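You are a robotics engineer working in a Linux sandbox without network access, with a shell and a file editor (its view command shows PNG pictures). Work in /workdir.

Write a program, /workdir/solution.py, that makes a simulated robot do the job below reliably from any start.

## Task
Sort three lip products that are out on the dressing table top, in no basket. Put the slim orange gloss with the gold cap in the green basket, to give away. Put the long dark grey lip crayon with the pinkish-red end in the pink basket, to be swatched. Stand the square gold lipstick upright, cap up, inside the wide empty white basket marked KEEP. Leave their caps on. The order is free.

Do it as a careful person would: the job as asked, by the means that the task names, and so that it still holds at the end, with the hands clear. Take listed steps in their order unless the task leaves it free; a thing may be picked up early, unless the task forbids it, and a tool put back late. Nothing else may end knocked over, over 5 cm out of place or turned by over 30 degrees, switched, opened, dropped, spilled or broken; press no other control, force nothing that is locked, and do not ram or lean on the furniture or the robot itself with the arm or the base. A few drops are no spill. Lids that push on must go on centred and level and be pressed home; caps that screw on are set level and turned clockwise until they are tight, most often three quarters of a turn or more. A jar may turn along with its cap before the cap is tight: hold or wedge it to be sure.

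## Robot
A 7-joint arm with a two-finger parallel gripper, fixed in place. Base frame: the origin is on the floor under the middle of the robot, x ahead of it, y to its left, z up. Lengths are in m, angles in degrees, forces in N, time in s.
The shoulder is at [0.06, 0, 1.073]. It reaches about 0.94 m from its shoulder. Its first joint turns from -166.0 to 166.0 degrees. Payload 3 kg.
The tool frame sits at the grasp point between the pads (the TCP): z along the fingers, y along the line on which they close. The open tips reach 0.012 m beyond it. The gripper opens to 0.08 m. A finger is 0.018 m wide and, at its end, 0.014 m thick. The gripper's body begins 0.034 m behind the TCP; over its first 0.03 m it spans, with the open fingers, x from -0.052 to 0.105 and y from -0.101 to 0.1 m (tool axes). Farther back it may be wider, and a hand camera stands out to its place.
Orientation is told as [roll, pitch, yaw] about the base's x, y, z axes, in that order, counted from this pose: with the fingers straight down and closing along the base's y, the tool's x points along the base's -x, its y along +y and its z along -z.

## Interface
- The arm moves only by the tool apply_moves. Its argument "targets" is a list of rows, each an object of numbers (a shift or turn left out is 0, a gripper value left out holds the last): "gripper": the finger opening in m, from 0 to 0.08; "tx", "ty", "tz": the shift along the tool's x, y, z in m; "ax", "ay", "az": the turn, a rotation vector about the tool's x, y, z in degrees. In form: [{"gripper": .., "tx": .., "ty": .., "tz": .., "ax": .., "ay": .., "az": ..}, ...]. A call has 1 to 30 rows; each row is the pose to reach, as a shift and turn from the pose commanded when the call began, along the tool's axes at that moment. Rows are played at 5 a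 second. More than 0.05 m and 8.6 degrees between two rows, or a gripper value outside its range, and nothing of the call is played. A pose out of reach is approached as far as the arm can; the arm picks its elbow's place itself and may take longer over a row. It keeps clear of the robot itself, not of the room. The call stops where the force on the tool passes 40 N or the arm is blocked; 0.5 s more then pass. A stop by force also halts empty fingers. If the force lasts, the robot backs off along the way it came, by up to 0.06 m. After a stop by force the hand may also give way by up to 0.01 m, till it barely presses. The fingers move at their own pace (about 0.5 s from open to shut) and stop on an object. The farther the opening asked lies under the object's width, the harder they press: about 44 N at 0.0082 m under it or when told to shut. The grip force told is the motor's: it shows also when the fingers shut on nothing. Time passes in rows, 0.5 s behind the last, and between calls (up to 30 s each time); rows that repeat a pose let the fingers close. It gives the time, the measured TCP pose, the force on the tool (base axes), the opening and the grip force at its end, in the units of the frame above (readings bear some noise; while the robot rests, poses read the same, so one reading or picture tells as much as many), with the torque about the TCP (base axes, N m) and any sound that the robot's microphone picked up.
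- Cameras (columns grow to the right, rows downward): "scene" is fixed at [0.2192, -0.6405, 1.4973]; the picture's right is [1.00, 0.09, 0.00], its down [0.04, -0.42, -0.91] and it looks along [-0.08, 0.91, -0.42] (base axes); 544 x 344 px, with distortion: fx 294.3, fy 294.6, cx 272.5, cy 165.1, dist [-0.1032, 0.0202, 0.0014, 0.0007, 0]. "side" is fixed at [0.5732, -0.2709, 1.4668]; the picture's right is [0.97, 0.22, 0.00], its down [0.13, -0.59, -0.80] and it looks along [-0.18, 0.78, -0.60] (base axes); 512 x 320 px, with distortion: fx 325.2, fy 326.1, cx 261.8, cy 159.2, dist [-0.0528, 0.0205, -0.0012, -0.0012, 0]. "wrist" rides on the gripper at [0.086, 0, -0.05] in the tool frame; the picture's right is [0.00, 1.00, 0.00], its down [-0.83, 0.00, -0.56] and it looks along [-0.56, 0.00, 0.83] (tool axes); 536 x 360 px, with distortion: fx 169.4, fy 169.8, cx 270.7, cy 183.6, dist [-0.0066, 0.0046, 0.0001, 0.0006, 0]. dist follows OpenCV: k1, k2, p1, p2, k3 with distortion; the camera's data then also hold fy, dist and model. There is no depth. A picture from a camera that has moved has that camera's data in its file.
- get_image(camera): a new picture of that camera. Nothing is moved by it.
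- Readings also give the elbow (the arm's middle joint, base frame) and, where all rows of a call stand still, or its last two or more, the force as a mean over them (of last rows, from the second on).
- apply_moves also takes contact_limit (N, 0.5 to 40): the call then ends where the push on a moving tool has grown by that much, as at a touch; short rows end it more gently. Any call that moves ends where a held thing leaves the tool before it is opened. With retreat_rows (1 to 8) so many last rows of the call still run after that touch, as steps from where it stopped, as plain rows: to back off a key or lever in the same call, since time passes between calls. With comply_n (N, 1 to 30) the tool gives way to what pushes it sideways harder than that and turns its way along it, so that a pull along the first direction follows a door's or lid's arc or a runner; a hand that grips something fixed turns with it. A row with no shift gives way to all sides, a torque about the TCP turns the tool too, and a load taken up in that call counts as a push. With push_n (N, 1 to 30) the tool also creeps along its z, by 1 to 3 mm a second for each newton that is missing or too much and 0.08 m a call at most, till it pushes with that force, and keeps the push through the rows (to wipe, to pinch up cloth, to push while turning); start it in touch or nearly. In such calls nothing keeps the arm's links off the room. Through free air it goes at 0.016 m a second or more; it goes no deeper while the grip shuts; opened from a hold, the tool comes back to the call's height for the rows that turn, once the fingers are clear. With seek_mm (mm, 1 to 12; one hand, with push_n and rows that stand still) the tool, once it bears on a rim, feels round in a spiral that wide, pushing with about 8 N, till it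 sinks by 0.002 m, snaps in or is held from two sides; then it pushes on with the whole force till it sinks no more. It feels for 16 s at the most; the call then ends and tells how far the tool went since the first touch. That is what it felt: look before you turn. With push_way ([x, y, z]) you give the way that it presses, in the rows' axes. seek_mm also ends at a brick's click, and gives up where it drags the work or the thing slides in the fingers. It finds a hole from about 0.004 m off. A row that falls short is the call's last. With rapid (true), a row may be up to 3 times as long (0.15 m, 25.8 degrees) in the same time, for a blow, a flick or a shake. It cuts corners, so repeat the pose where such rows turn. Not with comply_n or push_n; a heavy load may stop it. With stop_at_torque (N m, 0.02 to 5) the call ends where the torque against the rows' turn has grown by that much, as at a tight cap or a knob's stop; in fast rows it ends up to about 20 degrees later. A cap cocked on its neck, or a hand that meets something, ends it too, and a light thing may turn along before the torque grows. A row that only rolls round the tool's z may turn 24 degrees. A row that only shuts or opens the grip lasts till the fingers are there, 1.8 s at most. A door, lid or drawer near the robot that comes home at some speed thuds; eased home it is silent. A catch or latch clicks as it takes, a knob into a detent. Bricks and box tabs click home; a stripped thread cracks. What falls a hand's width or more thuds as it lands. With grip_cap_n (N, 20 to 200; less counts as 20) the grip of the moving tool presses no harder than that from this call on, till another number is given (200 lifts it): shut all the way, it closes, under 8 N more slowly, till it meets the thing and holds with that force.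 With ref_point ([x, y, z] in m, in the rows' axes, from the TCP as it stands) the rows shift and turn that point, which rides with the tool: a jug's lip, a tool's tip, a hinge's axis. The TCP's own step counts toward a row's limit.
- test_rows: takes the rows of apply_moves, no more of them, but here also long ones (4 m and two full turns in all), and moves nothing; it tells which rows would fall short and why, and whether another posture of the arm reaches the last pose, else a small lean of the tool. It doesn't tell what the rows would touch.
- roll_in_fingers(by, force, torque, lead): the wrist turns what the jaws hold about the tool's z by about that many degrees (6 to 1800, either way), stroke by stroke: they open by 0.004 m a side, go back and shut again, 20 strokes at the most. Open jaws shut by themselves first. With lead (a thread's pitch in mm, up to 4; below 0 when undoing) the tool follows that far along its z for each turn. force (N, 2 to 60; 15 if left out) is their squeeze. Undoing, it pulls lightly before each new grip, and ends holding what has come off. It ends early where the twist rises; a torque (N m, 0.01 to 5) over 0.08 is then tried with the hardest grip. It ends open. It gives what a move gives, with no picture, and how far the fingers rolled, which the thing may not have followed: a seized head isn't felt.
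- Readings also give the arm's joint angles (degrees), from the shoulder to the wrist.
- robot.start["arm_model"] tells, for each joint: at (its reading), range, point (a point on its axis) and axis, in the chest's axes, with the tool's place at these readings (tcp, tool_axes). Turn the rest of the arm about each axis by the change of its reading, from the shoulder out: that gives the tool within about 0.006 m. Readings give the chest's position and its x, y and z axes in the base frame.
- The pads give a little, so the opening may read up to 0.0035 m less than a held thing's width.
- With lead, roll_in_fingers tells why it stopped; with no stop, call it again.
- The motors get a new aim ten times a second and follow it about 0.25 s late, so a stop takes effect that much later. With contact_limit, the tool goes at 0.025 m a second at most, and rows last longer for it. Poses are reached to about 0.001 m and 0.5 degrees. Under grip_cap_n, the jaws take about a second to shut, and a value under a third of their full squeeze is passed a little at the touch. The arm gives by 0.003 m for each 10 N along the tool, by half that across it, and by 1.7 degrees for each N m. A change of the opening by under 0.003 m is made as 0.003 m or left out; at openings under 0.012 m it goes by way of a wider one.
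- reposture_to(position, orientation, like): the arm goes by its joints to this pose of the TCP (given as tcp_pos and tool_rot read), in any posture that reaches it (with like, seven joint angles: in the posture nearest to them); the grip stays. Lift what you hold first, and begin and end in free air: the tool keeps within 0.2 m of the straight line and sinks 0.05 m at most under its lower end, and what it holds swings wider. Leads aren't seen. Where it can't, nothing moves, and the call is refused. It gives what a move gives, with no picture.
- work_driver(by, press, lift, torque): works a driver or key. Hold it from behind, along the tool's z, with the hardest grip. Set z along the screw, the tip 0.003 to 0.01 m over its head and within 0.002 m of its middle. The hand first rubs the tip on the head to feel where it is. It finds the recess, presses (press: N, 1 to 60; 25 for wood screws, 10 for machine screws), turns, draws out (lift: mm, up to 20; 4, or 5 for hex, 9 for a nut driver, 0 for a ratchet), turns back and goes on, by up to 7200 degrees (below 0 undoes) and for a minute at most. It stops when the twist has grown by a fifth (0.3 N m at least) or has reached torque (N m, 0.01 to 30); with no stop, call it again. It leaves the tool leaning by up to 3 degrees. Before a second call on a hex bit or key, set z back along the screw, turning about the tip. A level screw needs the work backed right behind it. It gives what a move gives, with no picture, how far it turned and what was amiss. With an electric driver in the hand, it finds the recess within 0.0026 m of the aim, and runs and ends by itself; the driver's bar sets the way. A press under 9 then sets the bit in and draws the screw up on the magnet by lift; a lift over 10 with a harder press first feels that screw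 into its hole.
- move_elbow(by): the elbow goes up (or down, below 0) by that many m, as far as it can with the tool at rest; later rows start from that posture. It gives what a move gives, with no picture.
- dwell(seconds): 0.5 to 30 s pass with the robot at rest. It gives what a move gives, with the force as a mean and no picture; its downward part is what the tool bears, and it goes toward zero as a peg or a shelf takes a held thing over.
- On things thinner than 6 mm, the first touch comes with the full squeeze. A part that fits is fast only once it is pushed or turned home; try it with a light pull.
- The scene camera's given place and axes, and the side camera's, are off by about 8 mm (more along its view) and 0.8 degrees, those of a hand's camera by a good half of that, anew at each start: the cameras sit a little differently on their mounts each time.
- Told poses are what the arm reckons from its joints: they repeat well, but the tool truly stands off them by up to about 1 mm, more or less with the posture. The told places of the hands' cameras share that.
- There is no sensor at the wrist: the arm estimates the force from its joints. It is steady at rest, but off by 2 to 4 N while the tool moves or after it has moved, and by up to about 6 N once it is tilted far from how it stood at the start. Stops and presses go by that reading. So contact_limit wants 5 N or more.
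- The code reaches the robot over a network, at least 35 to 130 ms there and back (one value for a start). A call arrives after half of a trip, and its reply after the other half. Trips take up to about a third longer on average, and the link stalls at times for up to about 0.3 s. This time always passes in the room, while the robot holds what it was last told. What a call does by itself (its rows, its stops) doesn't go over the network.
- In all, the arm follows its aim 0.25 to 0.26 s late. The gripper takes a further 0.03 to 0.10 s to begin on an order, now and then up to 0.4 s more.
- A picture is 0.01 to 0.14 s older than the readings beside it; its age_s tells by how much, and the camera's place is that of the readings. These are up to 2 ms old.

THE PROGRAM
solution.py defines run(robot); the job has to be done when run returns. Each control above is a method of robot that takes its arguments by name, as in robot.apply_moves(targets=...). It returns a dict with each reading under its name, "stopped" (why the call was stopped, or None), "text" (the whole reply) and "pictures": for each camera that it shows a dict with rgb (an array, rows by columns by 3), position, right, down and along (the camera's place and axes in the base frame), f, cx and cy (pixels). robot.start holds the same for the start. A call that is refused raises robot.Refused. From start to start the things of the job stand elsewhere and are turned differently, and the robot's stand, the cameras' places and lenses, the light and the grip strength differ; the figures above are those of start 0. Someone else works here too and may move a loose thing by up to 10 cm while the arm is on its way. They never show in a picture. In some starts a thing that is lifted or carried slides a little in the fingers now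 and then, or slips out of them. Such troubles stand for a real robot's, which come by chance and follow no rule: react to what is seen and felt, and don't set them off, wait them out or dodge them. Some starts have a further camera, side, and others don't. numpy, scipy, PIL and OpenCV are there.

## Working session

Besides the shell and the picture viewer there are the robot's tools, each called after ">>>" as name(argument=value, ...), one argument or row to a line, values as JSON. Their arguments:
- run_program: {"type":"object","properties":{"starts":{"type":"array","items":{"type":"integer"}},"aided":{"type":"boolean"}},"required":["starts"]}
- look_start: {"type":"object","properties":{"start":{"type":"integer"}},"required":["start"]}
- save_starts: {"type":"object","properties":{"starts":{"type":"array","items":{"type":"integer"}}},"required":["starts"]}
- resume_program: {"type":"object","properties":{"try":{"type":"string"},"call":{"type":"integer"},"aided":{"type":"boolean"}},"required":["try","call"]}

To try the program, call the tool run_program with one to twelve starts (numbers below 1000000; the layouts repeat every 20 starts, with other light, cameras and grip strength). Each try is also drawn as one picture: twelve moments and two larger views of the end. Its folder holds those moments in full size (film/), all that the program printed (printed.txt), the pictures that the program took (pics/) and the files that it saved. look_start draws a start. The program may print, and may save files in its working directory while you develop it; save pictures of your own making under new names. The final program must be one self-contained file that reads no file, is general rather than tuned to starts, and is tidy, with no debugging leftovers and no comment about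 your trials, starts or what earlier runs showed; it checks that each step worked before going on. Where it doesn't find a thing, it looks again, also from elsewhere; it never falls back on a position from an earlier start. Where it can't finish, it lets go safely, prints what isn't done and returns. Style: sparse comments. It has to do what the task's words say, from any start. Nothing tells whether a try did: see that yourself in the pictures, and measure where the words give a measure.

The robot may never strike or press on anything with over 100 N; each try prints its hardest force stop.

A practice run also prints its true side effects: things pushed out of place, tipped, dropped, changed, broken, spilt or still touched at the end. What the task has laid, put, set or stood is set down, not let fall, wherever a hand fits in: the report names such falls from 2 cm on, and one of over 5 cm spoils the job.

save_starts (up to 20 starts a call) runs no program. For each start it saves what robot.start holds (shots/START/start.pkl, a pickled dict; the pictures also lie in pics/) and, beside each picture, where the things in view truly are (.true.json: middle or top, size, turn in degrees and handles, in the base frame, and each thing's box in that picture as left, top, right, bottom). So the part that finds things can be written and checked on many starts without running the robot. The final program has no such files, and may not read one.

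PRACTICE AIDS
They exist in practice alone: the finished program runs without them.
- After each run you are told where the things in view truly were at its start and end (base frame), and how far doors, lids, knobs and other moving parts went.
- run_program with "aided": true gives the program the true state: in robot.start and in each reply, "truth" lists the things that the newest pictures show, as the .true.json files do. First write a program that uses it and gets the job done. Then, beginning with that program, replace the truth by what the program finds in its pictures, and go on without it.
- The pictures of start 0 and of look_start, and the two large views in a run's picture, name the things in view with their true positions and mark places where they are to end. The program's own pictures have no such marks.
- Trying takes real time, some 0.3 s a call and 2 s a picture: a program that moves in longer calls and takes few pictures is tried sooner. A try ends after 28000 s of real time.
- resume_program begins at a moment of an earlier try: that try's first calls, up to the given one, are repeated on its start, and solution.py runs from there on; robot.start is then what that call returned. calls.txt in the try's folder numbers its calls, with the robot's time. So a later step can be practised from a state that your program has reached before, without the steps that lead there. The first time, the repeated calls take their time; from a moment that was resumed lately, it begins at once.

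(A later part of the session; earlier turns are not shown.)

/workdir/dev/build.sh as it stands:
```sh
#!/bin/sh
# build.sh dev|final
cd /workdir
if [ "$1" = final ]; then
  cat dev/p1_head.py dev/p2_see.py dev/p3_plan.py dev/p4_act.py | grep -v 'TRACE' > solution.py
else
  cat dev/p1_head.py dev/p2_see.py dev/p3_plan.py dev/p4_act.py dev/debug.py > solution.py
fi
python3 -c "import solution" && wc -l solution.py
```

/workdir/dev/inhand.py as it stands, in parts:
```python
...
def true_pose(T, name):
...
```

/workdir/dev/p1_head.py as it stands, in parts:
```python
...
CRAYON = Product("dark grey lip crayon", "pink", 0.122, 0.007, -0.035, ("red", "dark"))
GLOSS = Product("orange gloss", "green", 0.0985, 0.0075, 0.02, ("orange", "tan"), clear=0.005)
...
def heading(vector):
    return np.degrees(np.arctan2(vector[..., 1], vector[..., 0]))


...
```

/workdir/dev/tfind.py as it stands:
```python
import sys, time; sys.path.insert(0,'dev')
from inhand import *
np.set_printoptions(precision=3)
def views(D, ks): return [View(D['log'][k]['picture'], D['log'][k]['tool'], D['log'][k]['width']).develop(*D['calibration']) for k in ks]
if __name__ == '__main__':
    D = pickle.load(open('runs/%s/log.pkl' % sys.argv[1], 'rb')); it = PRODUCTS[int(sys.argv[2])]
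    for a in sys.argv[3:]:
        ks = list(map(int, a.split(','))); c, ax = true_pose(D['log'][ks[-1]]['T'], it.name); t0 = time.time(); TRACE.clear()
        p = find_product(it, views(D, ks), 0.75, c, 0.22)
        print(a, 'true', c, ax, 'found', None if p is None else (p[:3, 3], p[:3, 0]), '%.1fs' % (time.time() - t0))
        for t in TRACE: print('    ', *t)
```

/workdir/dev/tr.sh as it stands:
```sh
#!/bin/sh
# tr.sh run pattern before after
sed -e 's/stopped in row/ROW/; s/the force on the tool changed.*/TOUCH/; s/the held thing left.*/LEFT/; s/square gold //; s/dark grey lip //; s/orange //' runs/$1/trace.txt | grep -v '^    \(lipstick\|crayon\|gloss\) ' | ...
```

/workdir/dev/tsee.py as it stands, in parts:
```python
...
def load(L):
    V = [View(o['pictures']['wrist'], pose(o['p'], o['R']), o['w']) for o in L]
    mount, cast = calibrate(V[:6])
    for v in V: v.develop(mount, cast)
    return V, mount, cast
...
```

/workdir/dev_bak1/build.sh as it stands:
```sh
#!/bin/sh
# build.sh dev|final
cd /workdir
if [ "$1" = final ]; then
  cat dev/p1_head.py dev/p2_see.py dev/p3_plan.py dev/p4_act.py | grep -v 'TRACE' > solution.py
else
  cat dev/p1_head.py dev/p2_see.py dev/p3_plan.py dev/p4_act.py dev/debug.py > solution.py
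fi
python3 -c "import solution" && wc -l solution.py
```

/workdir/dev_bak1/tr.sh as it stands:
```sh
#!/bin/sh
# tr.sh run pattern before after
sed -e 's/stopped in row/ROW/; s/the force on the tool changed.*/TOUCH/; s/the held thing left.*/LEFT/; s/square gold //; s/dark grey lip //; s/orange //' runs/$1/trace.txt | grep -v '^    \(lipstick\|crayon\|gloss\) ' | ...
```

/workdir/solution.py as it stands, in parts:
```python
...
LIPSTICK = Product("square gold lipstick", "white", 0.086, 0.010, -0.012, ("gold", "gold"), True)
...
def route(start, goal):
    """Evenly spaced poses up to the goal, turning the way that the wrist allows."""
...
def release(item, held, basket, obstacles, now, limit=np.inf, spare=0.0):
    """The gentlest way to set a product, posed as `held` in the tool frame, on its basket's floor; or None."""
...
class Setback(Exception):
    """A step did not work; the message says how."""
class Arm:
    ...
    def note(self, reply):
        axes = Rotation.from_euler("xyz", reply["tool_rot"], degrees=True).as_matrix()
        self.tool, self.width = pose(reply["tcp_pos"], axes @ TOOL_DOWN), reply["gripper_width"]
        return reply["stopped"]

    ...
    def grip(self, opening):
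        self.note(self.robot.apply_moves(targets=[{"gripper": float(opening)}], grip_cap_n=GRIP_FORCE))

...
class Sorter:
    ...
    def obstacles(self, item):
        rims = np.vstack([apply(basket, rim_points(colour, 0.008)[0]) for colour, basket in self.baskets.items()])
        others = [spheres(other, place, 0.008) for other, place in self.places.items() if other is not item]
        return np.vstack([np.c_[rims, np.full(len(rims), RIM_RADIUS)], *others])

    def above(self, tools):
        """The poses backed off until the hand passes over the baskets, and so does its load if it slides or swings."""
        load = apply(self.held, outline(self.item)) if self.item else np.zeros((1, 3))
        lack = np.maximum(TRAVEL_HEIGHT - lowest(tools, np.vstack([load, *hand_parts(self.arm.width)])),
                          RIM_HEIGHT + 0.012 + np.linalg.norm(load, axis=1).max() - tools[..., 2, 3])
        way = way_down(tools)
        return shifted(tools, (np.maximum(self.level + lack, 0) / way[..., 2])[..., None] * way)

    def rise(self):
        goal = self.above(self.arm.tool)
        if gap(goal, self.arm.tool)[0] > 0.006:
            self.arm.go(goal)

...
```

>>> run_program(
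  starts=[61,63,64,78],
  aided=true,
)

```text
start 61: the program ran to its end; ended at 321 s after 156 calls; force stops 0; side effects: none; picture: runs/016_start61/film.png
truly, at the start (base frame, m): lip gloss middle [0.295, 0.689, 0.757], turned -47.0 degrees; give away basket top [0.635, 0.413, 0.752], turned -141.0 degrees; lip crayon middle [0.381, 0.636, 0.757], turned -45.0 degrees; to swatch basket top [0.167, 0.774, 0.752], turned -147.0 degrees; square lipstick middle [0.424, 0.537, 0.765], turned -45.0 degrees; keep basket top [0.564, 0.706, 0.752], turned -45.0 degrees; square lipstick cap middle [0.424, 0.537, 0.809], turned -45.0 degrees; lip crayon cap middle [0.408, 0.663, 0.757], turned -45.0 degrees; lip gloss wand cap middle [0.31, 0.702, 0.757], turned -47.0 degrees; give away basket middle [0.635, 0.413, 0.778], turned -141.0 degrees
truly, at the end (base frame, m): lip gloss middle [0.623, 0.405, 0.76], turned -50.0 degrees; give away basket top [0.635, 0.413, 0.752], turned -141.0 degrees; lip crayon middle [0.154, 0.752, 0.76], turned -52.0 degrees; to swatch basket top [0.167, 0.773, 0.752], turned -147.0 degrees; square lipstick middle [0.553, 0.657, 0.768], turned -120.0 degrees; keep basket top [0.564, 0.706, 0.752], turned -45.0 degrees; give away basket middle [0.635, 0.413, 0.778], turned -141.0 degrees; lip gloss wand cap middle [0.639, 0.418, 0.76], turned -50.0 degrees; square lipstick cap middle [0.553, 0.657, 0.811], turned -120.0 degrees
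truly, parts that move: lipstick carton flap turns from 0 (shut) to 170 (open) degrees: -0 at the start, -0 to -0 on the way, -0 at the end; lipstick carton flap turns from 0 (shut) to 170 (open) degrees: -0 at the start, -0 to -0 on the way, -0 at the end; lipstick twist barrel turns from 0 (shut) to 360 (open) degrees: -0 at the start, -0 to -0 on the way, -0 at the end; parcel scale tare button slides from 0 (shut) to 2 (open) mm: -0 at the start, -0 to -0 on the way, -0 at the end; cooler door turns from 0 (shut) to 115 (open) degrees: 0 at the start, 0 to 0 on the way, 0 at the end; right unit top drawer slides from 0 (shut) to 400 (open) mm: 0 at the start, 0 to 0 on the way, 0 at the end; make-up remover spray trigger turns from 0 (shut) to 20 (open) degrees: -0 at the start, -0 to -0 on the way, -0 at the end; lipstick carton flap turns from 0 (shut) to 170 (open) degrees: -0 at the start, -0 to -0 on the way, -0 at the end
The TEST shift [ 0.071 -0.041  0.   ]
The TEST shift [-0.027  0.024  0.   ]
The TEST shift [ 0.071 -0.041  0.   ]
The TEST shift [-0.027  0.024  0.   ]
The TEST shift [0.002 0.031 0.   ]
The TEST shift [ 0.059 -0.018  0.   ]  cpu 96

start 63: the program ran to its end; ended at 297 s after 155 calls; force stops 0; side effects: none; picture: runs/016_start63/film.png
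truly, at the start (base frame, m): lip gloss middle [0.259, 0.653, 0.757], turned -47.0 degrees; give away basket top [0.74, 0.372, 0.752], turned -49.0 degrees; lip crayon middle [0.345, 0.6, 0.757], turned -45.0 degrees; to swatch basket top [0.092, 0.774, 0.752], turned 2.0 degrees; square lipstick middle [0.389, 0.502, 0.765], turned -45.0 degrees; keep basket top [0.529, 0.671, 0.752], turned -45.0 degrees; square lipstick cap middle [0.389, 0.502, 0.809], turned -45.0 degrees
truly, at the end (base frame, m): lip gloss middle [0.736, 0.375, 0.76], turned 41.0 degrees; give away basket top [0.74, 0.371, 0.752], turned -49.0 degrees; lip crayon middle [0.07, 0.771, 0.76], turned 94.0 degrees; to swatch basket top [0.092, 0.773, 0.752], turned 2.0 degrees; square lipstick middle [0.532, 0.637, 0.768], turned -106.0 degrees; keep basket top [0.529, 0.671, 0.752], turned -45.0 degrees; square lipstick cap middle [0.532, 0.637, 0.811], turned -106.0 degrees; lip gloss wand cap middle [0.722, 0.39, 0.76], turned 41.0 degrees; give away basket middle [0.74, 0.371, 0.778], turned -49.0 degrees; keep basket middle [0.529, 0.671, 0.778], turned -45.0 degrees
truly, parts that move: cooler door turns from 0 (shut) to 115 (open) degrees: 0 at the start, 0 to 0 on the way, 0 at the end; right unit top drawer slides from 0 (shut) to 400 (open) mm: 0 at the start, 0 to 0 on the way, 0 at the end; parcel scale tare button slides from 0 (shut) to 2 (open) mm: -0 at the start, -0 to -0 on the way, -0 at the end; lipstick carton flap turns from 0 (shut) to 170 (open) degrees: -0 at the start, -0 to -0 on the way, -0 at the end; lipstick carton flap turns from 0 (shut) to 170 (open) degrees: -0 at the start, -0 to -0 on the way, -0 at the end; lipstick twist barrel turns from 0 (shut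) to 360 (open) degrees: -0 at the start, -0 to -0 on the way, -0 at the end; make-up remover spray trigger turns from 0 (shut) to 20 (open) degrees: -0 at the start, -0 to -0 on the way, -0 at the end; lipstick carton flap turns from 0 (shut) to 170 (open) degrees: -0 at the start, -0 to -0 on the way, -0 at the end
The TEST shift [-0.069 -0.021  0.   ]
The TEST shift [-0.02   0.069  0.   ]
The TEST shift [-0.069 -0.021  0.   ]
The TEST shift [-0.02   0.069  0.   ]
The TEST shift [0.079 0.003 0.   ]
The TEST shift [-0.048 -0.004  0.   ]  cpu 91

start 64: the program ran to its end; ended at 338 s after 171 calls; force stops 0; side effects: none; picture: runs/016_start64/film.png
truly, at the start (base frame, m): lip gloss middle [0.295, 0.618, 0.757], turned -47.0 degrees; give away basket top [0.722, 0.353, 0.752], turned 49.0 degrees; lip crayon middle [0.381, 0.565, 0.757], turned -45.0 degrees; to swatch basket top [0.034, 0.734, 0.752], turned 133.0 degrees; square lipstick middle [0.424, 0.467, 0.765], turned -45.0 degrees; keep basket top [0.564, 0.635, 0.752], turned -45.0 degrees; square lipstick cap middle [0.424, 0.467, 0.809], turned -45.0 degrees; lip crayon cap middle [0.408, 0.593, 0.757], turned -45.0 degrees; give away basket middle [0.722, 0.353, 0.778], turned 49.0 degrees
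truly, at the end (base frame, m): lip gloss middle [0.701, 0.346, 0.76], turned -45.0 degrees; give away basket top [0.722, 0.353, 0.752], turned 49.0 degrees; lip crayon middle [0.05, 0.713, 0.76], turned 42.0 degrees; to swatch basket top [0.033, 0.734, 0.752], turned 132.0 degrees; square lipstick middle [0.549, 0.622, 0.768], turned -105.0 degrees; keep basket top [0.564, 0.636, 0.752], turned -45.0 degrees; square lipstick cap middle [0.549, 0.622, 0.811], turned -105.0 degrees; give away basket middle [0.722, 0.353, 0.778], turned 49.0 degrees; keep basket middle [0.564, 0.636, 0.778], turned -45.0 degrees; lip gloss wand cap middle [0.716, 0.361, 0.76], turned -45.0 degrees
truly, parts that move: cooler door turns from 0 (shut) to 115 (open) degrees: 0 at the start, 0 to 0 on the way, 0 at the end; right unit top drawer slides from 0 (shut) to 400 (open) mm: 0 at the start, 0 to 0 on the way, 0 at the end; parcel scale tare button slides from 0 (shut) to 2 (open) mm: -0 at the start, -0 to -0 on the way, -0 at the end; lipstick carton flap turns from 0 (shut) to 170 (open) degrees: -0 at the start, -0 to -0 on the way, -0 at the end; lipstick carton flap turns from 0 (shut) to 170 (open) degrees: -0 at the start, -0 to -0 on the way, -0 at the end; lipstick carton flap turns from 0 (shut) to 170 (open) degrees: -0 at the start, -0 to -0 on the way, -0 at the end; make-up remover spray trigger turns from 0 (shut) to 20 (open) degrees: -0 at the start, -0 to -0 on the way, -0 at the end; lipstick twist barrel turns from 0 (shut) to 360 (open) degrees: -0 at the start, -0 to -0 on the way, -0 at the end
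The TEST shift [-0.08  -0.007  0.   ]
The TEST shift [-0.073 -0.023  0.   ]
The TEST shift [-0.08  -0.007  0.   ]
The TEST shift [-0.073 -0.023  0.   ]
The TEST shift [-0.061 -0.067  0.   ]
The TEST shift [-0.061  0.01   0.   ]
The orange gloss: stopped in row 7: the held thing left the tool; the commanded pose is now the measured one.  cpu 118

start 78: the program ran to its end; ended at 577 s after 259 calls; force stops 0; side effects: none; picture: runs/016_start78/film.png
truly, at the start (base frame, m): lip gloss middle [0.33, 0.583, 0.757], turned -47.0 degrees; give away basket top [0.803, 0.333, 0.752], turned -103.0 degrees; lip crayon middle [0.416, 0.529, 0.757], turned -45.0 degrees; to swatch basket top [0.238, 0.607, 0.752], turned -136.0 degrees; square lipstick middle [0.46, 0.431, 0.765], turned -45.0 degrees; keep basket top [0.6, 0.6, 0.752], turned -45.0 degrees
truly, at the end (base frame, m): lip gloss middle [0.786, 0.27, 0.76], turned -13.0 degrees; give away basket top [0.802, 0.333, 0.752], turned -104.0 degrees; lip crayon middle [0.225, 0.592, 0.76], turned -45.0 degrees; to swatch basket top [0.239, 0.606, 0.752], turned -136.0 degrees; square lipstick middle [0.585, 0.581, 0.768], turned -89.0 degrees; keep basket top [0.6, 0.6, 0.752], turned -45.0 degrees; square lipstick cap middle [0.585, 0.581, 0.811], turned -89.0 degrees; to swatch basket middle [0.239, 0.606, 0.778], turned -136.0 degrees; keep basket middle [0.6, 0.6, 0.778], turned -45.0 degrees; lip crayon cap middle [0.253, 0.619, 0.76], turned -45.0 degrees
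truly, parts that move: cooler door turns from 0 (shut) to 115 (open) degrees: 0 at the start, 0 to 0 on the way, 0 at the end; right unit top drawer slides from 0 (shut) to 400 (open) mm: 0 at the start, 0 to 0 on the way, 0 at the end; parcel scale tare button slides from 0 (shut) to 2 (open) mm: -0 at the start, -0 to -0 on the way, -0 at the end; lipstick carton flap turns from 0 (shut) to 170 (open) degrees: -0 at the start, -0 to -0 on the way, -0 at the end; lipstick carton flap turns from 0 (shut) to 170 (open) degrees: -0 at the start, -0 to -0 on the way, -0 at the end; make-up remover spray trigger turns from 0 (shut) to 20 (open) degrees: -0 at the start, -0 to -0 on the way, -0 at the end; lipstick carton flap turns from 0 (shut) to 170 (open) degrees: -0 at the start, -0 to -0 on the way, -0 at the end; lipstick twist barrel turns from 0 (shut) to 360 (open) degrees: -0 at the start, -0 to -0 on the way, -0 at the end
The TEST shift [ 0.093 -0.011  0.   ]
The TEST shift [-0.083  0.022  0.   ]
The TEST shift [ 0.093 -0.011  0.   ]
The TEST shift [-0.083  0.022  0.   ]
The dark grey lip crayon: stopped in row 4: the held thing left the tool; the commanded pose is now the measured one.
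The dark grey lip crayon: stopped in row 5: the held thing left the tool; the commanded pose is now the measured one.
The dark grey lip crayon: the hand met something on its way down.
The TEST shift [-0.009 -0.032  0.   ]
The orange gloss: there is no room for the hand.
The orange gloss: there is no room for the hand.
The TEST shift [-0.085 -0.024  0.   ]  cpu 233
```

```bash
cd /workdir; dev/tr.sh 016_start78 'The dark\|The lip crayon\|The crayon\|The gloss' 8 25 | head -190
```

```text
81 apply 4 8 t=172.9 [0.419, 0.5303, 0.7774] [0.0, -8.9, 45.0] F [0.1, 0.2, 0.8] w 0.0348  
82 apply 20 5 t=175.7 [0.4192, 0.5299, 0.7638] [-0.2, -9.1, 44.6] F [0.7, -1.5, 2.8] w 0.0348 ROW 11: TOUCH
83 apply 14 5 t=177.2 [0.4195, 0.53, 0.7639] [-0.1, -9.1, 44.6] F [1.2, -1.6, 2.3] w 0.0348 ROW 5: TOUCH
    level 0.7501
84 apply 1  t=178.6 [0.4192, 0.5301, 0.7637] [-0.1, -9.1, 44.6] F [0.1, -0.2, 0.1] w 0.0135  
The TEST shift [-0.083  0.022  0.   ]
>> deliver crayon
85 apply 4  t=180.7 [0.4191, 0.5294, 0.8777] [-0.1, -9.1, 44.6] F [-1.2, -1.2, 0.9] w 0.0 ROW 4: LEFT
The crayon: ROW 4: LEFT
>> recover crayon
>> let_go 
86 apply 1  t=181.7 [0.4192, 0.5295, 0.8777] [-0.1, -9.1, 44.6] F [-1.1, -1.0, 0.9] w 0.012  
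>> relocate crayon
87 apply 1  t=182.9 [0.4191, 0.5295, 0.8777] [-0.1, -9.1, 44.6] F [-1.1, -1.1, 0.8] w 0.0798  
88 apply 4  t=184.2 [0.4189, 0.5296, 0.9101] [-0.1, 0.0, 25.6] F [-0.5, -1.7, 0.7] w 0.0798  
  TRUE lip crayon [0.416, 0.526, 0.757] -45.0 90
90 picture 20
91 apply 11  t=188.2 [0.4187, 0.5291, 0.9107] [0.0, -0.1, 101.2] F [-1.0, 0.6, -1.2] w 0.0798  
93 picture 21
>> take crayon
94 apply 1  t=198.3 [0.4192, 0.5289, 0.9103] [0.1, -0.1, 100.9] F [-0.5, -0.8, -0.6] w 0.0378  
95 apply 10  t=200.9 [0.4185, 0.5259, 0.874] [0.0, -9.0, 44.8] F [-0.6, -0.6, 0.9] w 0.0348  
97 picture 22
98 apply 1  t=207.9 [0.4193, 0.5262, 0.8727] [0.0, -9.0, 45.0] F [0.8, -0.9, 2.2] w 0.0348  
99 apply 4 8 t=212.1 [0.4175, 0.5265, 0.7826] [0.0, -9.0, 45.0] F [0.2, -3.7, -0.2] w 0.0348  
100 apply 20 5 t=216.0 [0.4189, 0.5263, 0.7636] [0.0, -9.0, 45.0] F [-1.0, -3.3, 1.0] w 0.0348 ROW 16: TOUCH
101 apply 8 5 t=217.5 [0.4189, 0.5263, 0.7636] [0.0, -9.0, 45.0] F [-0.6, -3.1, 0.4] w 0.0348 ROW 5: TOUCH
    level 0.7498
102 apply 1  t=218.9 [0.419, 0.5262, 0.7636] [0.0, -9.0, 45.0] F [-0.7, -2.1, 0.2] w 0.0135  
>> deliver crayon
103 apply 4  t=220.8 [0.4183, 0.5256, 0.8766] [0.0, -8.9, 45.0] F [0.6, -1.4, -1.5] w 0.0135  
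104 apply 10  t=222.3 [0.3076, 0.5804, 0.8833] [-0.2, -2.3, 43.8] F [2.1, -1.0, -1.1] w 0.0 ROW 5: LEFT
The crayon: ROW 5: LEFT
>> recover crayon
>> let_go 
105 apply 1  t=223.3 [0.3079, 0.5804, 0.8833] [-0.1, -2.3, 43.9] F [0.2, -0.5, 0.7] w 0.012  
>> relocate crayon
106 apply 1  t=224.5 [0.3079, 0.5804, 0.8833] [-0.1, -2.3, 43.9] F [0.3, -0.5, 0.7] w 0.0801  
107 apply 2  t=225.5 [0.3069, 0.5795, 0.9097] [-0.2, 0.0, 37.0] F [0.1, -0.7, 0.7] w 0.0801  
  TRUE lip crayon [0.316, 0.545, 0.757] -46.0 90
109 picture 23
110 apply 11  t=229.5 [0.3065, 0.5797, 0.9102] [0.1, 0.0, 111.8] F [-0.7, -2.0, 1.8] w 0.0801  
112 picture 24
>> take crayon
113 apply 1  t=237.8 [0.3063, 0.5797, 0.9103] [0.1, 0.0, 111.7] F [-0.7, -2.1, 1.9] w 0.0351  
114 apply 11  t=240.6 [0.3009, 0.529, 0.8737] [-0.1, 8.8, 44.4] F [-0.3, -1.2, 0.8] w 0.0351  
116 picture 25
117 apply 1  t=245.0 [0.3005, 0.5297, 0.8735] [0.0, 8.8, 43.8] F [0.1, -0.4, 1.0] w 0.0351  
118 apply 4 8 t=249.2 [0.301, 0.5292, 0.7836] [-0.2, 9.2, 43.5] F [-0.4, -3.1, 0.0] w 0.0351  
119 apply 20 5 t=251.1 [0.2996, 0.5298, 0.7743] [0.1, 9.1, 43.5] F [-0.8, 0.0, 1.8] w 0.0351 ROW 6: TOUCH
120 apply 16 5 t=252.4 [0.3012, 0.5298, 0.774] [0.4, 8.8, 43.7] F [-0.1, -0.7, -0.5] w 0.0351 ROW 3: TOUCH
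The crayon: the hand met something on its way down.
>> recover crayon
121 apply 4  t=253.8 [0.3009, 0.5287, 0.8735] [0.1, 9.0, 43.7] F [-1.0, -3.3, 0.6] w 0.0351  
>> survey
122 apply 1  t=255.0 [0.301, 0.5289, 0.8736] [0.1, 9.0, 43.7] F [-0.6, -3.0, 1.2] w 0.0801  
123 apply 10  t=257.6 [0.0838, 0.6594, 1.0195] [0.1, 10.0, 88.1] F [-0.5, -0.5, 0.5] w 0.0801  
125 picture 26
126 apply 10  t=261.4 [0.2575, 0.6092, 0.9909] [-0.1, 5.0, 26.8] F [-0.7, -0.5, 1.4] w 0.0801  
128 picture 27
129 apply 14  t=266.1 [0.3704, 0.5364, 1.0395] [-0.3, 24.7, 104.8] F [-1.7, -1.8, 1.0] w 0.0801  
131 picture 28
132 apply 16  t=271.1 [0.5184, 0.4751, 1.0201] [-0.4, -9.7, 31.1] F [1.0, -1.2, -0.1] w 0.0801  
134 picture 29
135 apply 11  t=275.1 [0.5798, 0.3379, 0.9888] [-0.1, 9.9, 83.1] F [0.3, -0.1, 1.5] w 0.0801  
137 picture 30
138 apply 11  t=279.1 [0.688, 0.2043, 1.0193] [0.2, 14.9, 18.1] F [-2.7, -1.0, -0.3] w 0.0801  
140 picture 31
    green 1.2 0.55 0.64
    pink 1.26 0.77 0.74
    white 0.66 0.5 0.77
>> relocate lipstick
141 apply 1  t=307.2 [0.6882, 0.204, 1.0193] [0.2, 14.9, 18.2] F [-2.3, -0.8, 0.9] w 0.0801  
142 apply 13  t=310.4 [0.5574, 0.5477, 0.9103] [0.0, 0.4, 17.7] F [0.1, 0.1, 1.1] w 0.0801  
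144 picture 32
145 apply 11  t=314.4 [0.5567, 0.5487, 0.9099] [-0.3, 0.3, 92.9] F [-1.6, -0.4, -0.5] w 0.0801  
147 picture 33
    confirm white 0.55 [0.004  0.2878]
The TEST shift [-0.009 -0.032  0.   ]
>> take gloss
The gloss: there is no room for the hand.
>> recover gloss
>> survey
148 apply 1  t=318.9 [0.5566, 0.5486, 0.9099] [-0.3, 0.3, 92.7] F [-1.4, -0.4, -0.6] w 0.0801  
149 apply 13  t=322.1 [0.6886, 0.2034, 1.0188] [0.2, 14.9, 18.0] F [-0.4, 0.2, -0.5] w 0.0801  
151 picture 34
152 apply 10  t=325.9 [0.5799, 0.3382, 0.9904] [0.0, 10.3, 83.0] F [-0.2, -0.2, 0.6] w 0.0801  
154 picture 35
155 apply 11  t=329.9 [0.5176, 0.4739, 1.0204] [0.2, -10.0, 31.0] F [-0.6, -1.5, -0.7] w 0.0801  
157 picture 36
158 apply 16  t=334.9 [0.3707, 0.5371, 1.0397] [-0.3, 24.8, 104.8] F [-0.9, -1.6, 2.3] w 0.0801  
160 picture 37
161 apply 14  t=339.5 [0.2575, 0.6085, 0.9902] [0.1, 5.3, 27.0] F [-0.1, -1.7, 1.0] w 0.0801  
163 picture 38
164 apply 10  t=343.3 [0.0834, 0.6597, 1.0191] [-0.3, 10.2, 88.1] F [-2.0, -1.4, -0.9] w 0.0801  
166 picture 39
    green 1.2 0.55 0.64
    pink 1.27 0.77 0.75
    white 0.65 0.48 0.77
>> relocate lipstick
167 apply 1  t=375.2 [0.0833, 0.6596, 1.0191] [-0.3, 10.2, 88.0] F [-0.1, -2.2, 0.6] w 0.0801  
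168 apply 17  t=379.2 [0.556, 0.548, 0.9088] [0.2, 0.3, 17.9] F [0.8, -1.4, 2.0] w 0.0801  
170 picture 40
171 apply 11  t=383.3 [0.5568, 0.549, 0.9098] [-0.2, -0.1, 92.8] F [-0.1, -0.6, -1.1] w 0.0801  
173 picture 41
    confirm white 0.54 [0.0035 0.2748]
>> take gloss
The gloss: there is no room for the hand.
>> recover gloss
>> survey
174 apply 1  t=387.9 [0.5564, 0.5481, 0.9096] [-0.1, 0.0, 92.7] F [0.2, -1.5, 1.2] w 0.0801  
175 apply 13  t=391.1 [0.6872, 0.2052, 1.0207] [-0.2, 15.1, 18.0] F [-0.1, -0.2, -0.4] w 0.0801  
177 picture 42
178 apply 11  t=395.1 [0.5799, 0.3379, 0.9896] [0.0, 10.2, 83.2] F [-0.3, -2.3, 0.2] w 0.0801  
180 picture 43
181 apply 11  t=399.1 [0.5182, 0.4751, 1.0199] [0.1, -10.1, 30.7] F [0.5, -2.5, 0.1] w 0.0801  
183 picture 44
184 apply 16  t=404.1 [0.3708, 0.5362, 1.0397] [-0.1, 25.0, 104.9] F [-0.5, -1.4, 0.7] w 0.0801  
186 picture 45
187 apply 14  t=408.7 [0.2577, 0.6084, 0.9895] [0.2, 5.2, 27.0] F [1.0, -1.3, 0.7] w 0.0801  
189 picture 46
190 apply 10  t=412.5 [0.0834, 0.6601, 1.0195] [-0.1, 10.2, 88.1] F [-0.5, -2.4, 0.8] w 0.0801  
192 picture 47
    green 1.21 0.56 0.64
    pink 1.25 0.77 0.74
    white 0.66 0.48 0.76
>> relocate lipstick
193 apply 1  t=444.5 [0.0832, 0.6599, 1.0194] [-0.1, 10.1, 87.9] F [-0.9, -2.7, -1.1] w 0.0801  
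194 apply 17  t=448.5 [0.5568, 0.549, 0.9111] [0.0, 0.0, 18.0] F [-1.1, -2.3, 1.7] w 0.0801  
196 picture 48
197 apply 11  t=452.5 [0.5568, 0.549, 0.9096] [-0.1, 0.0, 92.7] F [-0.1, 1.0, 0.2] w 0.0801  
199 picture 49
    confirm white 0.54 [0.0041 0.6825]
```

```bash
cd /workdir; dev/tr.sh 016_start78 'apply' 3 3 | awk '/^199 /,0' | grep -v picture | head -100; cat dev/show.py
```

```text
    confirm white 0.54 [0.0041 0.6825]
>> take gloss
200 apply 1  t=458.9 [0.5568, 0.5489, 0.9097] [-0.1, 0.0, 92.4] F [0.0, -0.1, -0.2] w 0.0366  
201 apply 9  t=461.3 [0.3775, 0.598, 0.8773] [7.8, 0.1, 44.4] F [-1.4, -1.5, 0.0] w 0.0366  
    confirm pink 0.77 [0.0022 0.5372]
204 apply 1  t=465.0 [0.3762, 0.6011, 0.8768] [7.9, 0.2, 42.8] F [-0.4, 0.1, 0.4] w 0.0366  
205 apply 4 8 t=469.3 [0.3676, 0.6106, 0.7857] [8.2, -0.2, 42.8] F [-0.2, 0.1, -1.1] w 0.0366  
206 apply 20 5 t=472.9 [0.3665, 0.6123, 0.767] [8.1, -0.2, 42.8] F [-0.6, 0.1, 0.9] w 0.0366 ROW 15: TOUCH
207 apply 8 5 t=474.5 [0.3655, 0.6126, 0.7669] [7.8, 0.2, 43.3] F [0.7, -1.0, 0.8] w 0.0366 ROW 5: TOUCH
208 apply 1  t=475.9 [0.3656, 0.6125, 0.7668] [7.8, 0.2, 43.3] F [-0.3, -0.7, 1.0] w 0.0135  
The TEST shift [-0.085 -0.024  0.   ]
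>> deliver gloss
209 apply 5  t=477.8 [0.3788, 0.5986, 0.8997] [7.8, 0.3, 43.3] F [0.7, -0.6, -1.1] w 0.0135  
210 apply 14  t=481.2 [0.71, 0.3566, 0.9015] [0.0, -12.0, 91.9] F [-1.4, -2.1, -0.4] w 0.0135  
  TRUE lip gloss [0.711, 0.314, 0.882] 2.0 78
    held 0.41 0.65 [  0.0019 -15.7664  -0.002 ]
    confirm green 0.09 [0.0031 1.4267]
213 apply 5  t=484.9 [0.7083, 0.3066, 0.9097] [-0.1, 0.1, 70.4] F [-0.4, 0.2, -0.4] w 0.0135  
  TRUE lip gloss [0.693, 0.264, 0.9] -20.0 90
    held 0.55 0.8 [ 0.0029 -6.717  -0.0026]
216 apply 11  t=489.2 [0.7098, 0.306, 0.9104] [0.1, 0.3, -4.5] F [0.7, 0.7, -0.1] w 0.0135  
  TRUE lip gloss [0.663, 0.311, 0.901] -95.0 90
    held 0.6 0.89 [ 0.0045 -9.037  -0.0029]
    green 1.41 0.69 0.68
219 apply 14  t=495.9 [0.7951, 0.3107, 0.9007] [-0.1, -11.9, 76.4] F [0.7, -0.5, -0.1] w 0.0135  
  TRUE lip gloss [0.785, 0.269, 0.882] -12.0 78
    held 0.52 0.75 [ 0.0023 -6.9967 -0.0029]
    confirm green 0.74 [0.0009 0.2093]
222 apply 1  t=498.8 [0.795, 0.3106, 0.9008] [-0.1, -11.8, 77.1] F [0.9, -1.4, -0.5] w 0.0135  
223 apply 4 8 t=503.2 [0.796, 0.3119, 0.8046] [0.1, -11.7, 76.6] F [0.4, -2.3, -0.5] w 0.0135  
224 apply 13 5 t=506.4 [0.7963, 0.3102, 0.7869] [0.1, -11.8, 77.1] F [1.2, -2.3, 1.3] w 0.0135  
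>> let_go 
225 apply 1  t=507.7 [0.7963, 0.3102, 0.7869] [0.1, -11.8, 77.1] F [1.5, -1.6, -0.3] w 0.0177  
226 apply 3  t=509.0 [0.7963, 0.3101, 0.874] [0.1, -11.8, 77.1] F [2.5, -1.1, 0.4] w 0.0177  
>> relocate gloss
227 apply 1  t=510.2 [0.7963, 0.3102, 0.8741] [0.1, -11.8, 77.1] F [2.4, -1.1, 0.2] w 0.0795  
228 apply 4  t=511.7 [0.7508, 0.2647, 0.9104] [-0.1, 0.1, 65.7] F [1.4, -0.2, 0.2] w 0.0795  
  TRUE lip gloss [0.786, 0.27, 0.76] -13.0 90
231 apply 11  t=515.7 [0.7515, 0.2642, 0.9093] [0.3, 0.0, -9.4] F [1.6, -0.7, -1.2] w 0.0795  
    confirm green 0.71 [0.0021 0.0659]
>> take crayon
234 apply 1  t=528.2 [0.7514, 0.2643, 0.9092] [0.3, 0.0, -9.1] F [1.4, 0.7, 0.1] w 0.0225  
235 apply 17  t=532.2 [0.3297, 0.531, 0.875] [7.8, -0.1, 44.2] F [2.0, -1.9, 0.3] w 0.0225  
    confirm pink 0.75 [0.0039 0.0892]
238 apply 1  t=536.7 [0.3291, 0.5327, 0.8758] [7.7, 0.2, 43.2] F [-1.2, 0.8, 0.0] w 0.0225  
239 apply 4 8 t=541.0 [0.3211, 0.5424, 0.7842] [8.2, 0.2, 43.4] F [1.3, -1.3, -0.3] w 0.0225  
240 apply 20 5 t=544.5 [0.3192, 0.5436, 0.7658] [8.2, 0.1, 43.4] F [0.8, -1.9, 0.3] w 0.0225 ROW 15: TOUCH
241 apply 8 5 t=546.0 [0.3179, 0.5438, 0.7657] [7.7, -0.1, 43.4] F [-0.6, -1.9, 0.3] w 0.0225 ROW 4: TOUCH
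242 apply 1  t=547.0 [0.3181, 0.5436, 0.7656] [7.7, -0.1, 43.4] F [-0.9, -1.9, 0.1] w 0.0132  
>> deliver crayon
243 apply 4  t=549.0 [0.3289, 0.5316, 0.8784] [7.7, -0.1, 43.4] F [1.2, -0.6, -0.2] w 0.0132  
244 apply 5  t=550.5 [0.2248, 0.5932, 0.8911] [0.1, 14.6, 43.9] F [0.2, -1.4, 0.8] w 0.0132  
  TRUE lip crayon [0.222, 0.591, 0.883] -38.0 105
    held 0.86 0.93 [ 0.0021  1.1694 -0.0007]
    confirm pink 0.85 [0.0056 0.2046]
247 apply 1  t=553.8 [0.2288, 0.596, 0.8913] [-0.1, 15.1, 44.4] F [-0.9, -2.4, -1.3] w 0.0132  
248 apply 3 8 t=557.9 [0.2291, 0.5951, 0.8039] [-0.1, 15.1, 43.9] F [-0.3, -2.0, 1.4] w 0.0132  
249 apply 13 5 t=561.1 [0.2293, 0.5952, 0.7863] [0.2, 14.6, 44.5] F [-1.0, -0.4, 0.3] w 0.0132  
>> let_go 
250 apply 1  t=562.4 [0.2293, 0.5951, 0.7863] [0.2, 14.6, 44.4] F [-1.1, -0.5, 0.4] w 0.0171  
251 apply 3  t=563.5 [0.2297, 0.5954, 0.8742] [0.2, 14.5, 44.4] F [-1.6, -1.4, 0.1] w 0.0171  
>> relocate crayon
252 apply 1  t=564.7 [0.2295, 0.5957, 0.8744] [0.2, 14.6, 44.5] F [-1.7, -0.3, 0.1] w 0.0801  
253 apply 3  t=565.9 [0.2287, 0.5931, 0.9095] [-0.2, 0.1, 43.8] F [-0.1, -2.1, -0.5] w 0.0801  
  TRUE lip crayon [0.225, 0.592, 0.76] -45.0 90
256 apply 11  t=569.9 [0.2285, 0.5941, 0.9096] [0.0, -0.1, 119.6] F [0.2, -1.8, -0.5] w 0.0801  
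    confirm pink 0.79 [0.0006 0.2601]
259 apply 12  t=576.7 [0.4139, 0.3536, 1.0501] [0.2, 0.1, 45.1] F [-0.2, -3.0, 0.5] w 0.0801  
import sys; sys.path.insert(0,'dev')
from tfind import *
D = pickle.load(open('runs/%s/log.pkl' % sys.argv[1], 'rb')); it = PRODUCTS[int(sys.argv[2])]; tiles = []
for k in map(int, sys.argv[3:]):
    v = views(D, [k])[0]; c, ax = true_pose(D['log'][k]['T'], it.name)
    x, y = v.project(c).astype(int); x, y = np.clip(x, 80, 536 - 80), np.clip(y, 80, 360 - 80)
    a = D['log'][k]['picture']['rgb']; b = np.dstack([((v.shade(n)+1)*127).astype('u1') for n in (it.colours[0], it.colours[1], it.colours[1])])
    tiles.append(np.vstack([cv2.resize(i[y-80:y+80, x-80:x+80], None, fx=2, fy=2, interpolation=cv2.INTER_NEAREST) for i in (a, b)]))
cv2.imwrite('pics/show.png', np.hstack(tiles)[..., ::-1])
```

```bash
cd /workdir; cat > /tmp/a.py <<'E'
import sys; sys.path.insert(0,'dev')
from inhand import *
np.set_printoptions(precision=4)
D = pickle.load(open('runs/016_start78/log.pkl','rb'))
o = D['log'][25]
for n in ('lip crayon','lip gloss','to swatch basket'): print(o['T'][n])
print(o['baskets']['pink'][:3,3], heading(o['baskets']['pink'][:3,0]))
for n in (CRAYON, GLOSS): print(true_pose(o['T'], n.name))
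im = np.hstack([cv2.resize(D['log'][k]['picture']['rgb'], None, fx=1.5, fy=1.5) for k in (24,25)])
cv2.imwrite('pics/show.png', im[..., ::-1])
E
python3 /tmp/a.py; grep -n -A14 '^116 picture' runs/016_start78/trace.txt | cut -c1-150
```

```text
{'name': 'lip crayon', 'centre': [0.316, 0.545, 0.757], 'size': [0.014, 0.014, 0.118], 'yaw': -46.0, 'tilt': 90, 'foot_top_z': [0.749, 0.766]}
{'name': 'lip gloss', 'centre': [0.33, 0.583, 0.757], 'size': [0.015, 0.015, 0.07], 'yaw': -47.0, 'tilt': 90, 'foot_top_z': [0.749, 0.766]}
{'name': 'to swatch basket', 'centre': [0.238, 0.607, 0.778], 'size': [0.255, 0.083, 0.056], 'yaw': -136.0, 'tilt': 0, 'foot_top_z': [0.75, 0.806], 'handles': [[0.327, 0.694, 0.804], [0.148, 0.52, 0.804]]}
[0.1532 0.6245 0.7498] 42.473246530755674
(array([0.3174, 0.5464, 0.757 ]), array([0.7193, 0.6947, 0.    ]))
(array([0.3404, 0.5927, 0.757 ]), array([0.7314, 0.682 , 0.    ]))
171:116 picture 25
172-    dark grey lip crayon 0.83 0.78 False [0.318 0.546 0.757] [0.72 0.69 0.  ]
173-117 apply 1  t=245.0 [0.3005, 0.5297, 0.8735] [0.0, 8.8, 43.8] F [0.1, -0.4, 1.0] w 0.0351  
174-118 apply 4 8 t=249.2 [0.301, 0.5292, 0.7836] [-0.2, 9.2, 43.5] F [-0.4, -3.1, 0.0] w 0.0351  
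175-119 apply 20 5 t=251.1 [0.2996, 0.5298, 0.7743] [0.1, 9.1, 43.5] F [-0.8, 0.0, 1.8] w 0.0351 stopped in row 6: the force on the tool changed by as
176-120 apply 16 5 t=252.4 [0.3012, 0.5298, 0.774] [0.4, 8.8, 43.7] F [-0.1, -0.7, -0.5] w 0.0351 stopped in row 3: the force on the tool changed by a
177-The dark grey lip crayon: the hand met something on its way down.
178->> recover dark grey lip crayon
179-121 apply 4  t=253.8 [0.3009, 0.5287, 0.8735] [0.1, 9.0, 43.7] F [-1.0, -3.3, 0.6] w 0.0351  
180->> survey
181-122 apply 1  t=255.0 [0.301, 0.5289, 0.8736] [0.1, 9.0, 43.7] F [-0.6, -3.0, 1.2] w 0.0801  
182-123 apply 10  t=257.6 [0.0838, 0.6594, 1.0195] [0.1, 10.0, 88.1] F [-0.5, -0.5, 0.5] w 0.0801  
183-125 picture 26
184-126 apply 10  t=261.4 [0.2575, 0.6092, 0.9909] [-0.1, 5.0, 26.8] F [-0.7, -0.5, 1.4] w 0.0801  
185-128 picture 27
```

View /workdir/pics/show.png

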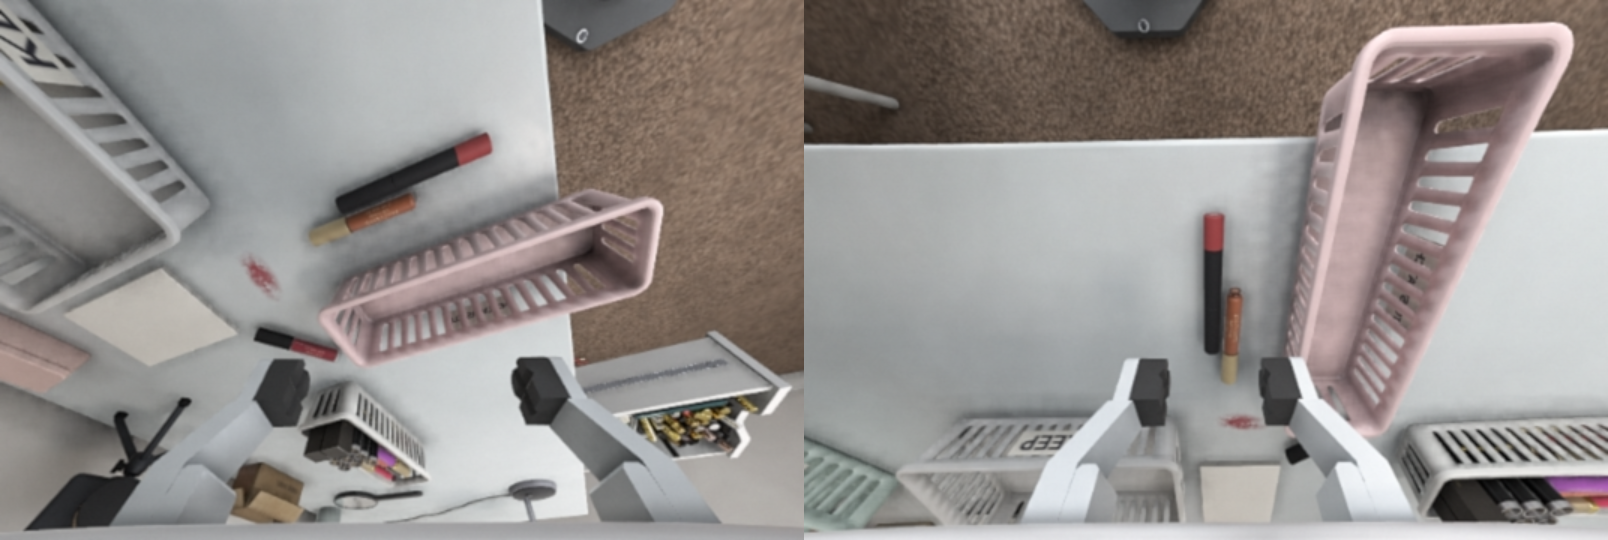

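```bash
cd /workdir; cat > dev/hook_rod.py <<'E'

# ---- practice hook: lets each rod go once in mid-carry
_deliver, _dropped = Sorter.deliver, set()
def _drop(self, item):
    if item is not LIPSTICK and (id(self), item.name) not in _dropped:
        _dropped.add((id(self), item.name))
        rng = np.random.default_rng(int(self.arm.robot.start['pictures']['wrist']['rgb'].sum()) + len(item.name))
        move = release(item, self.held, self.baskets[item.basket], self.obstacles(item), self.arm.tool)
        self.rise()
        poses = self.above(route(self.arm.tool, self.above(move.tool)))
        k = rng.integers(1, len(poses))
        local = np.linalg.inv(self.arm.tool) @ poses[:k + 2]
        values = np.c_[local[:, :3, 3], Rotation.from_matrix(local[:, :3, :3]).as_rotvec(degrees=True)]
        rows = [dict(zip(("tx", "ty", "tz", "ax", "ay", "az"), row)) for row in values.tolist()]
        rows[k]['gripper'] = 0.03
        self.arm.note(self.arm.robot.apply_moves(targets=rows))
        self.arm.grip(0)
        raise Setback("TEST drop at %d of %d" % (k, len(poses)))
    return _deliver(self, item)
Sorter.deliver = _drop
_sort = Sorter.sort
def _only(self, item):
    if item is not LIPSTICK: return _sort(self, item)
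    self.done.add(item)
Sorter.sort = _only
E
dev/build.sh dev; cat dev/hook_rod.py >> solution.py
```

```text
1045 solution.py
```

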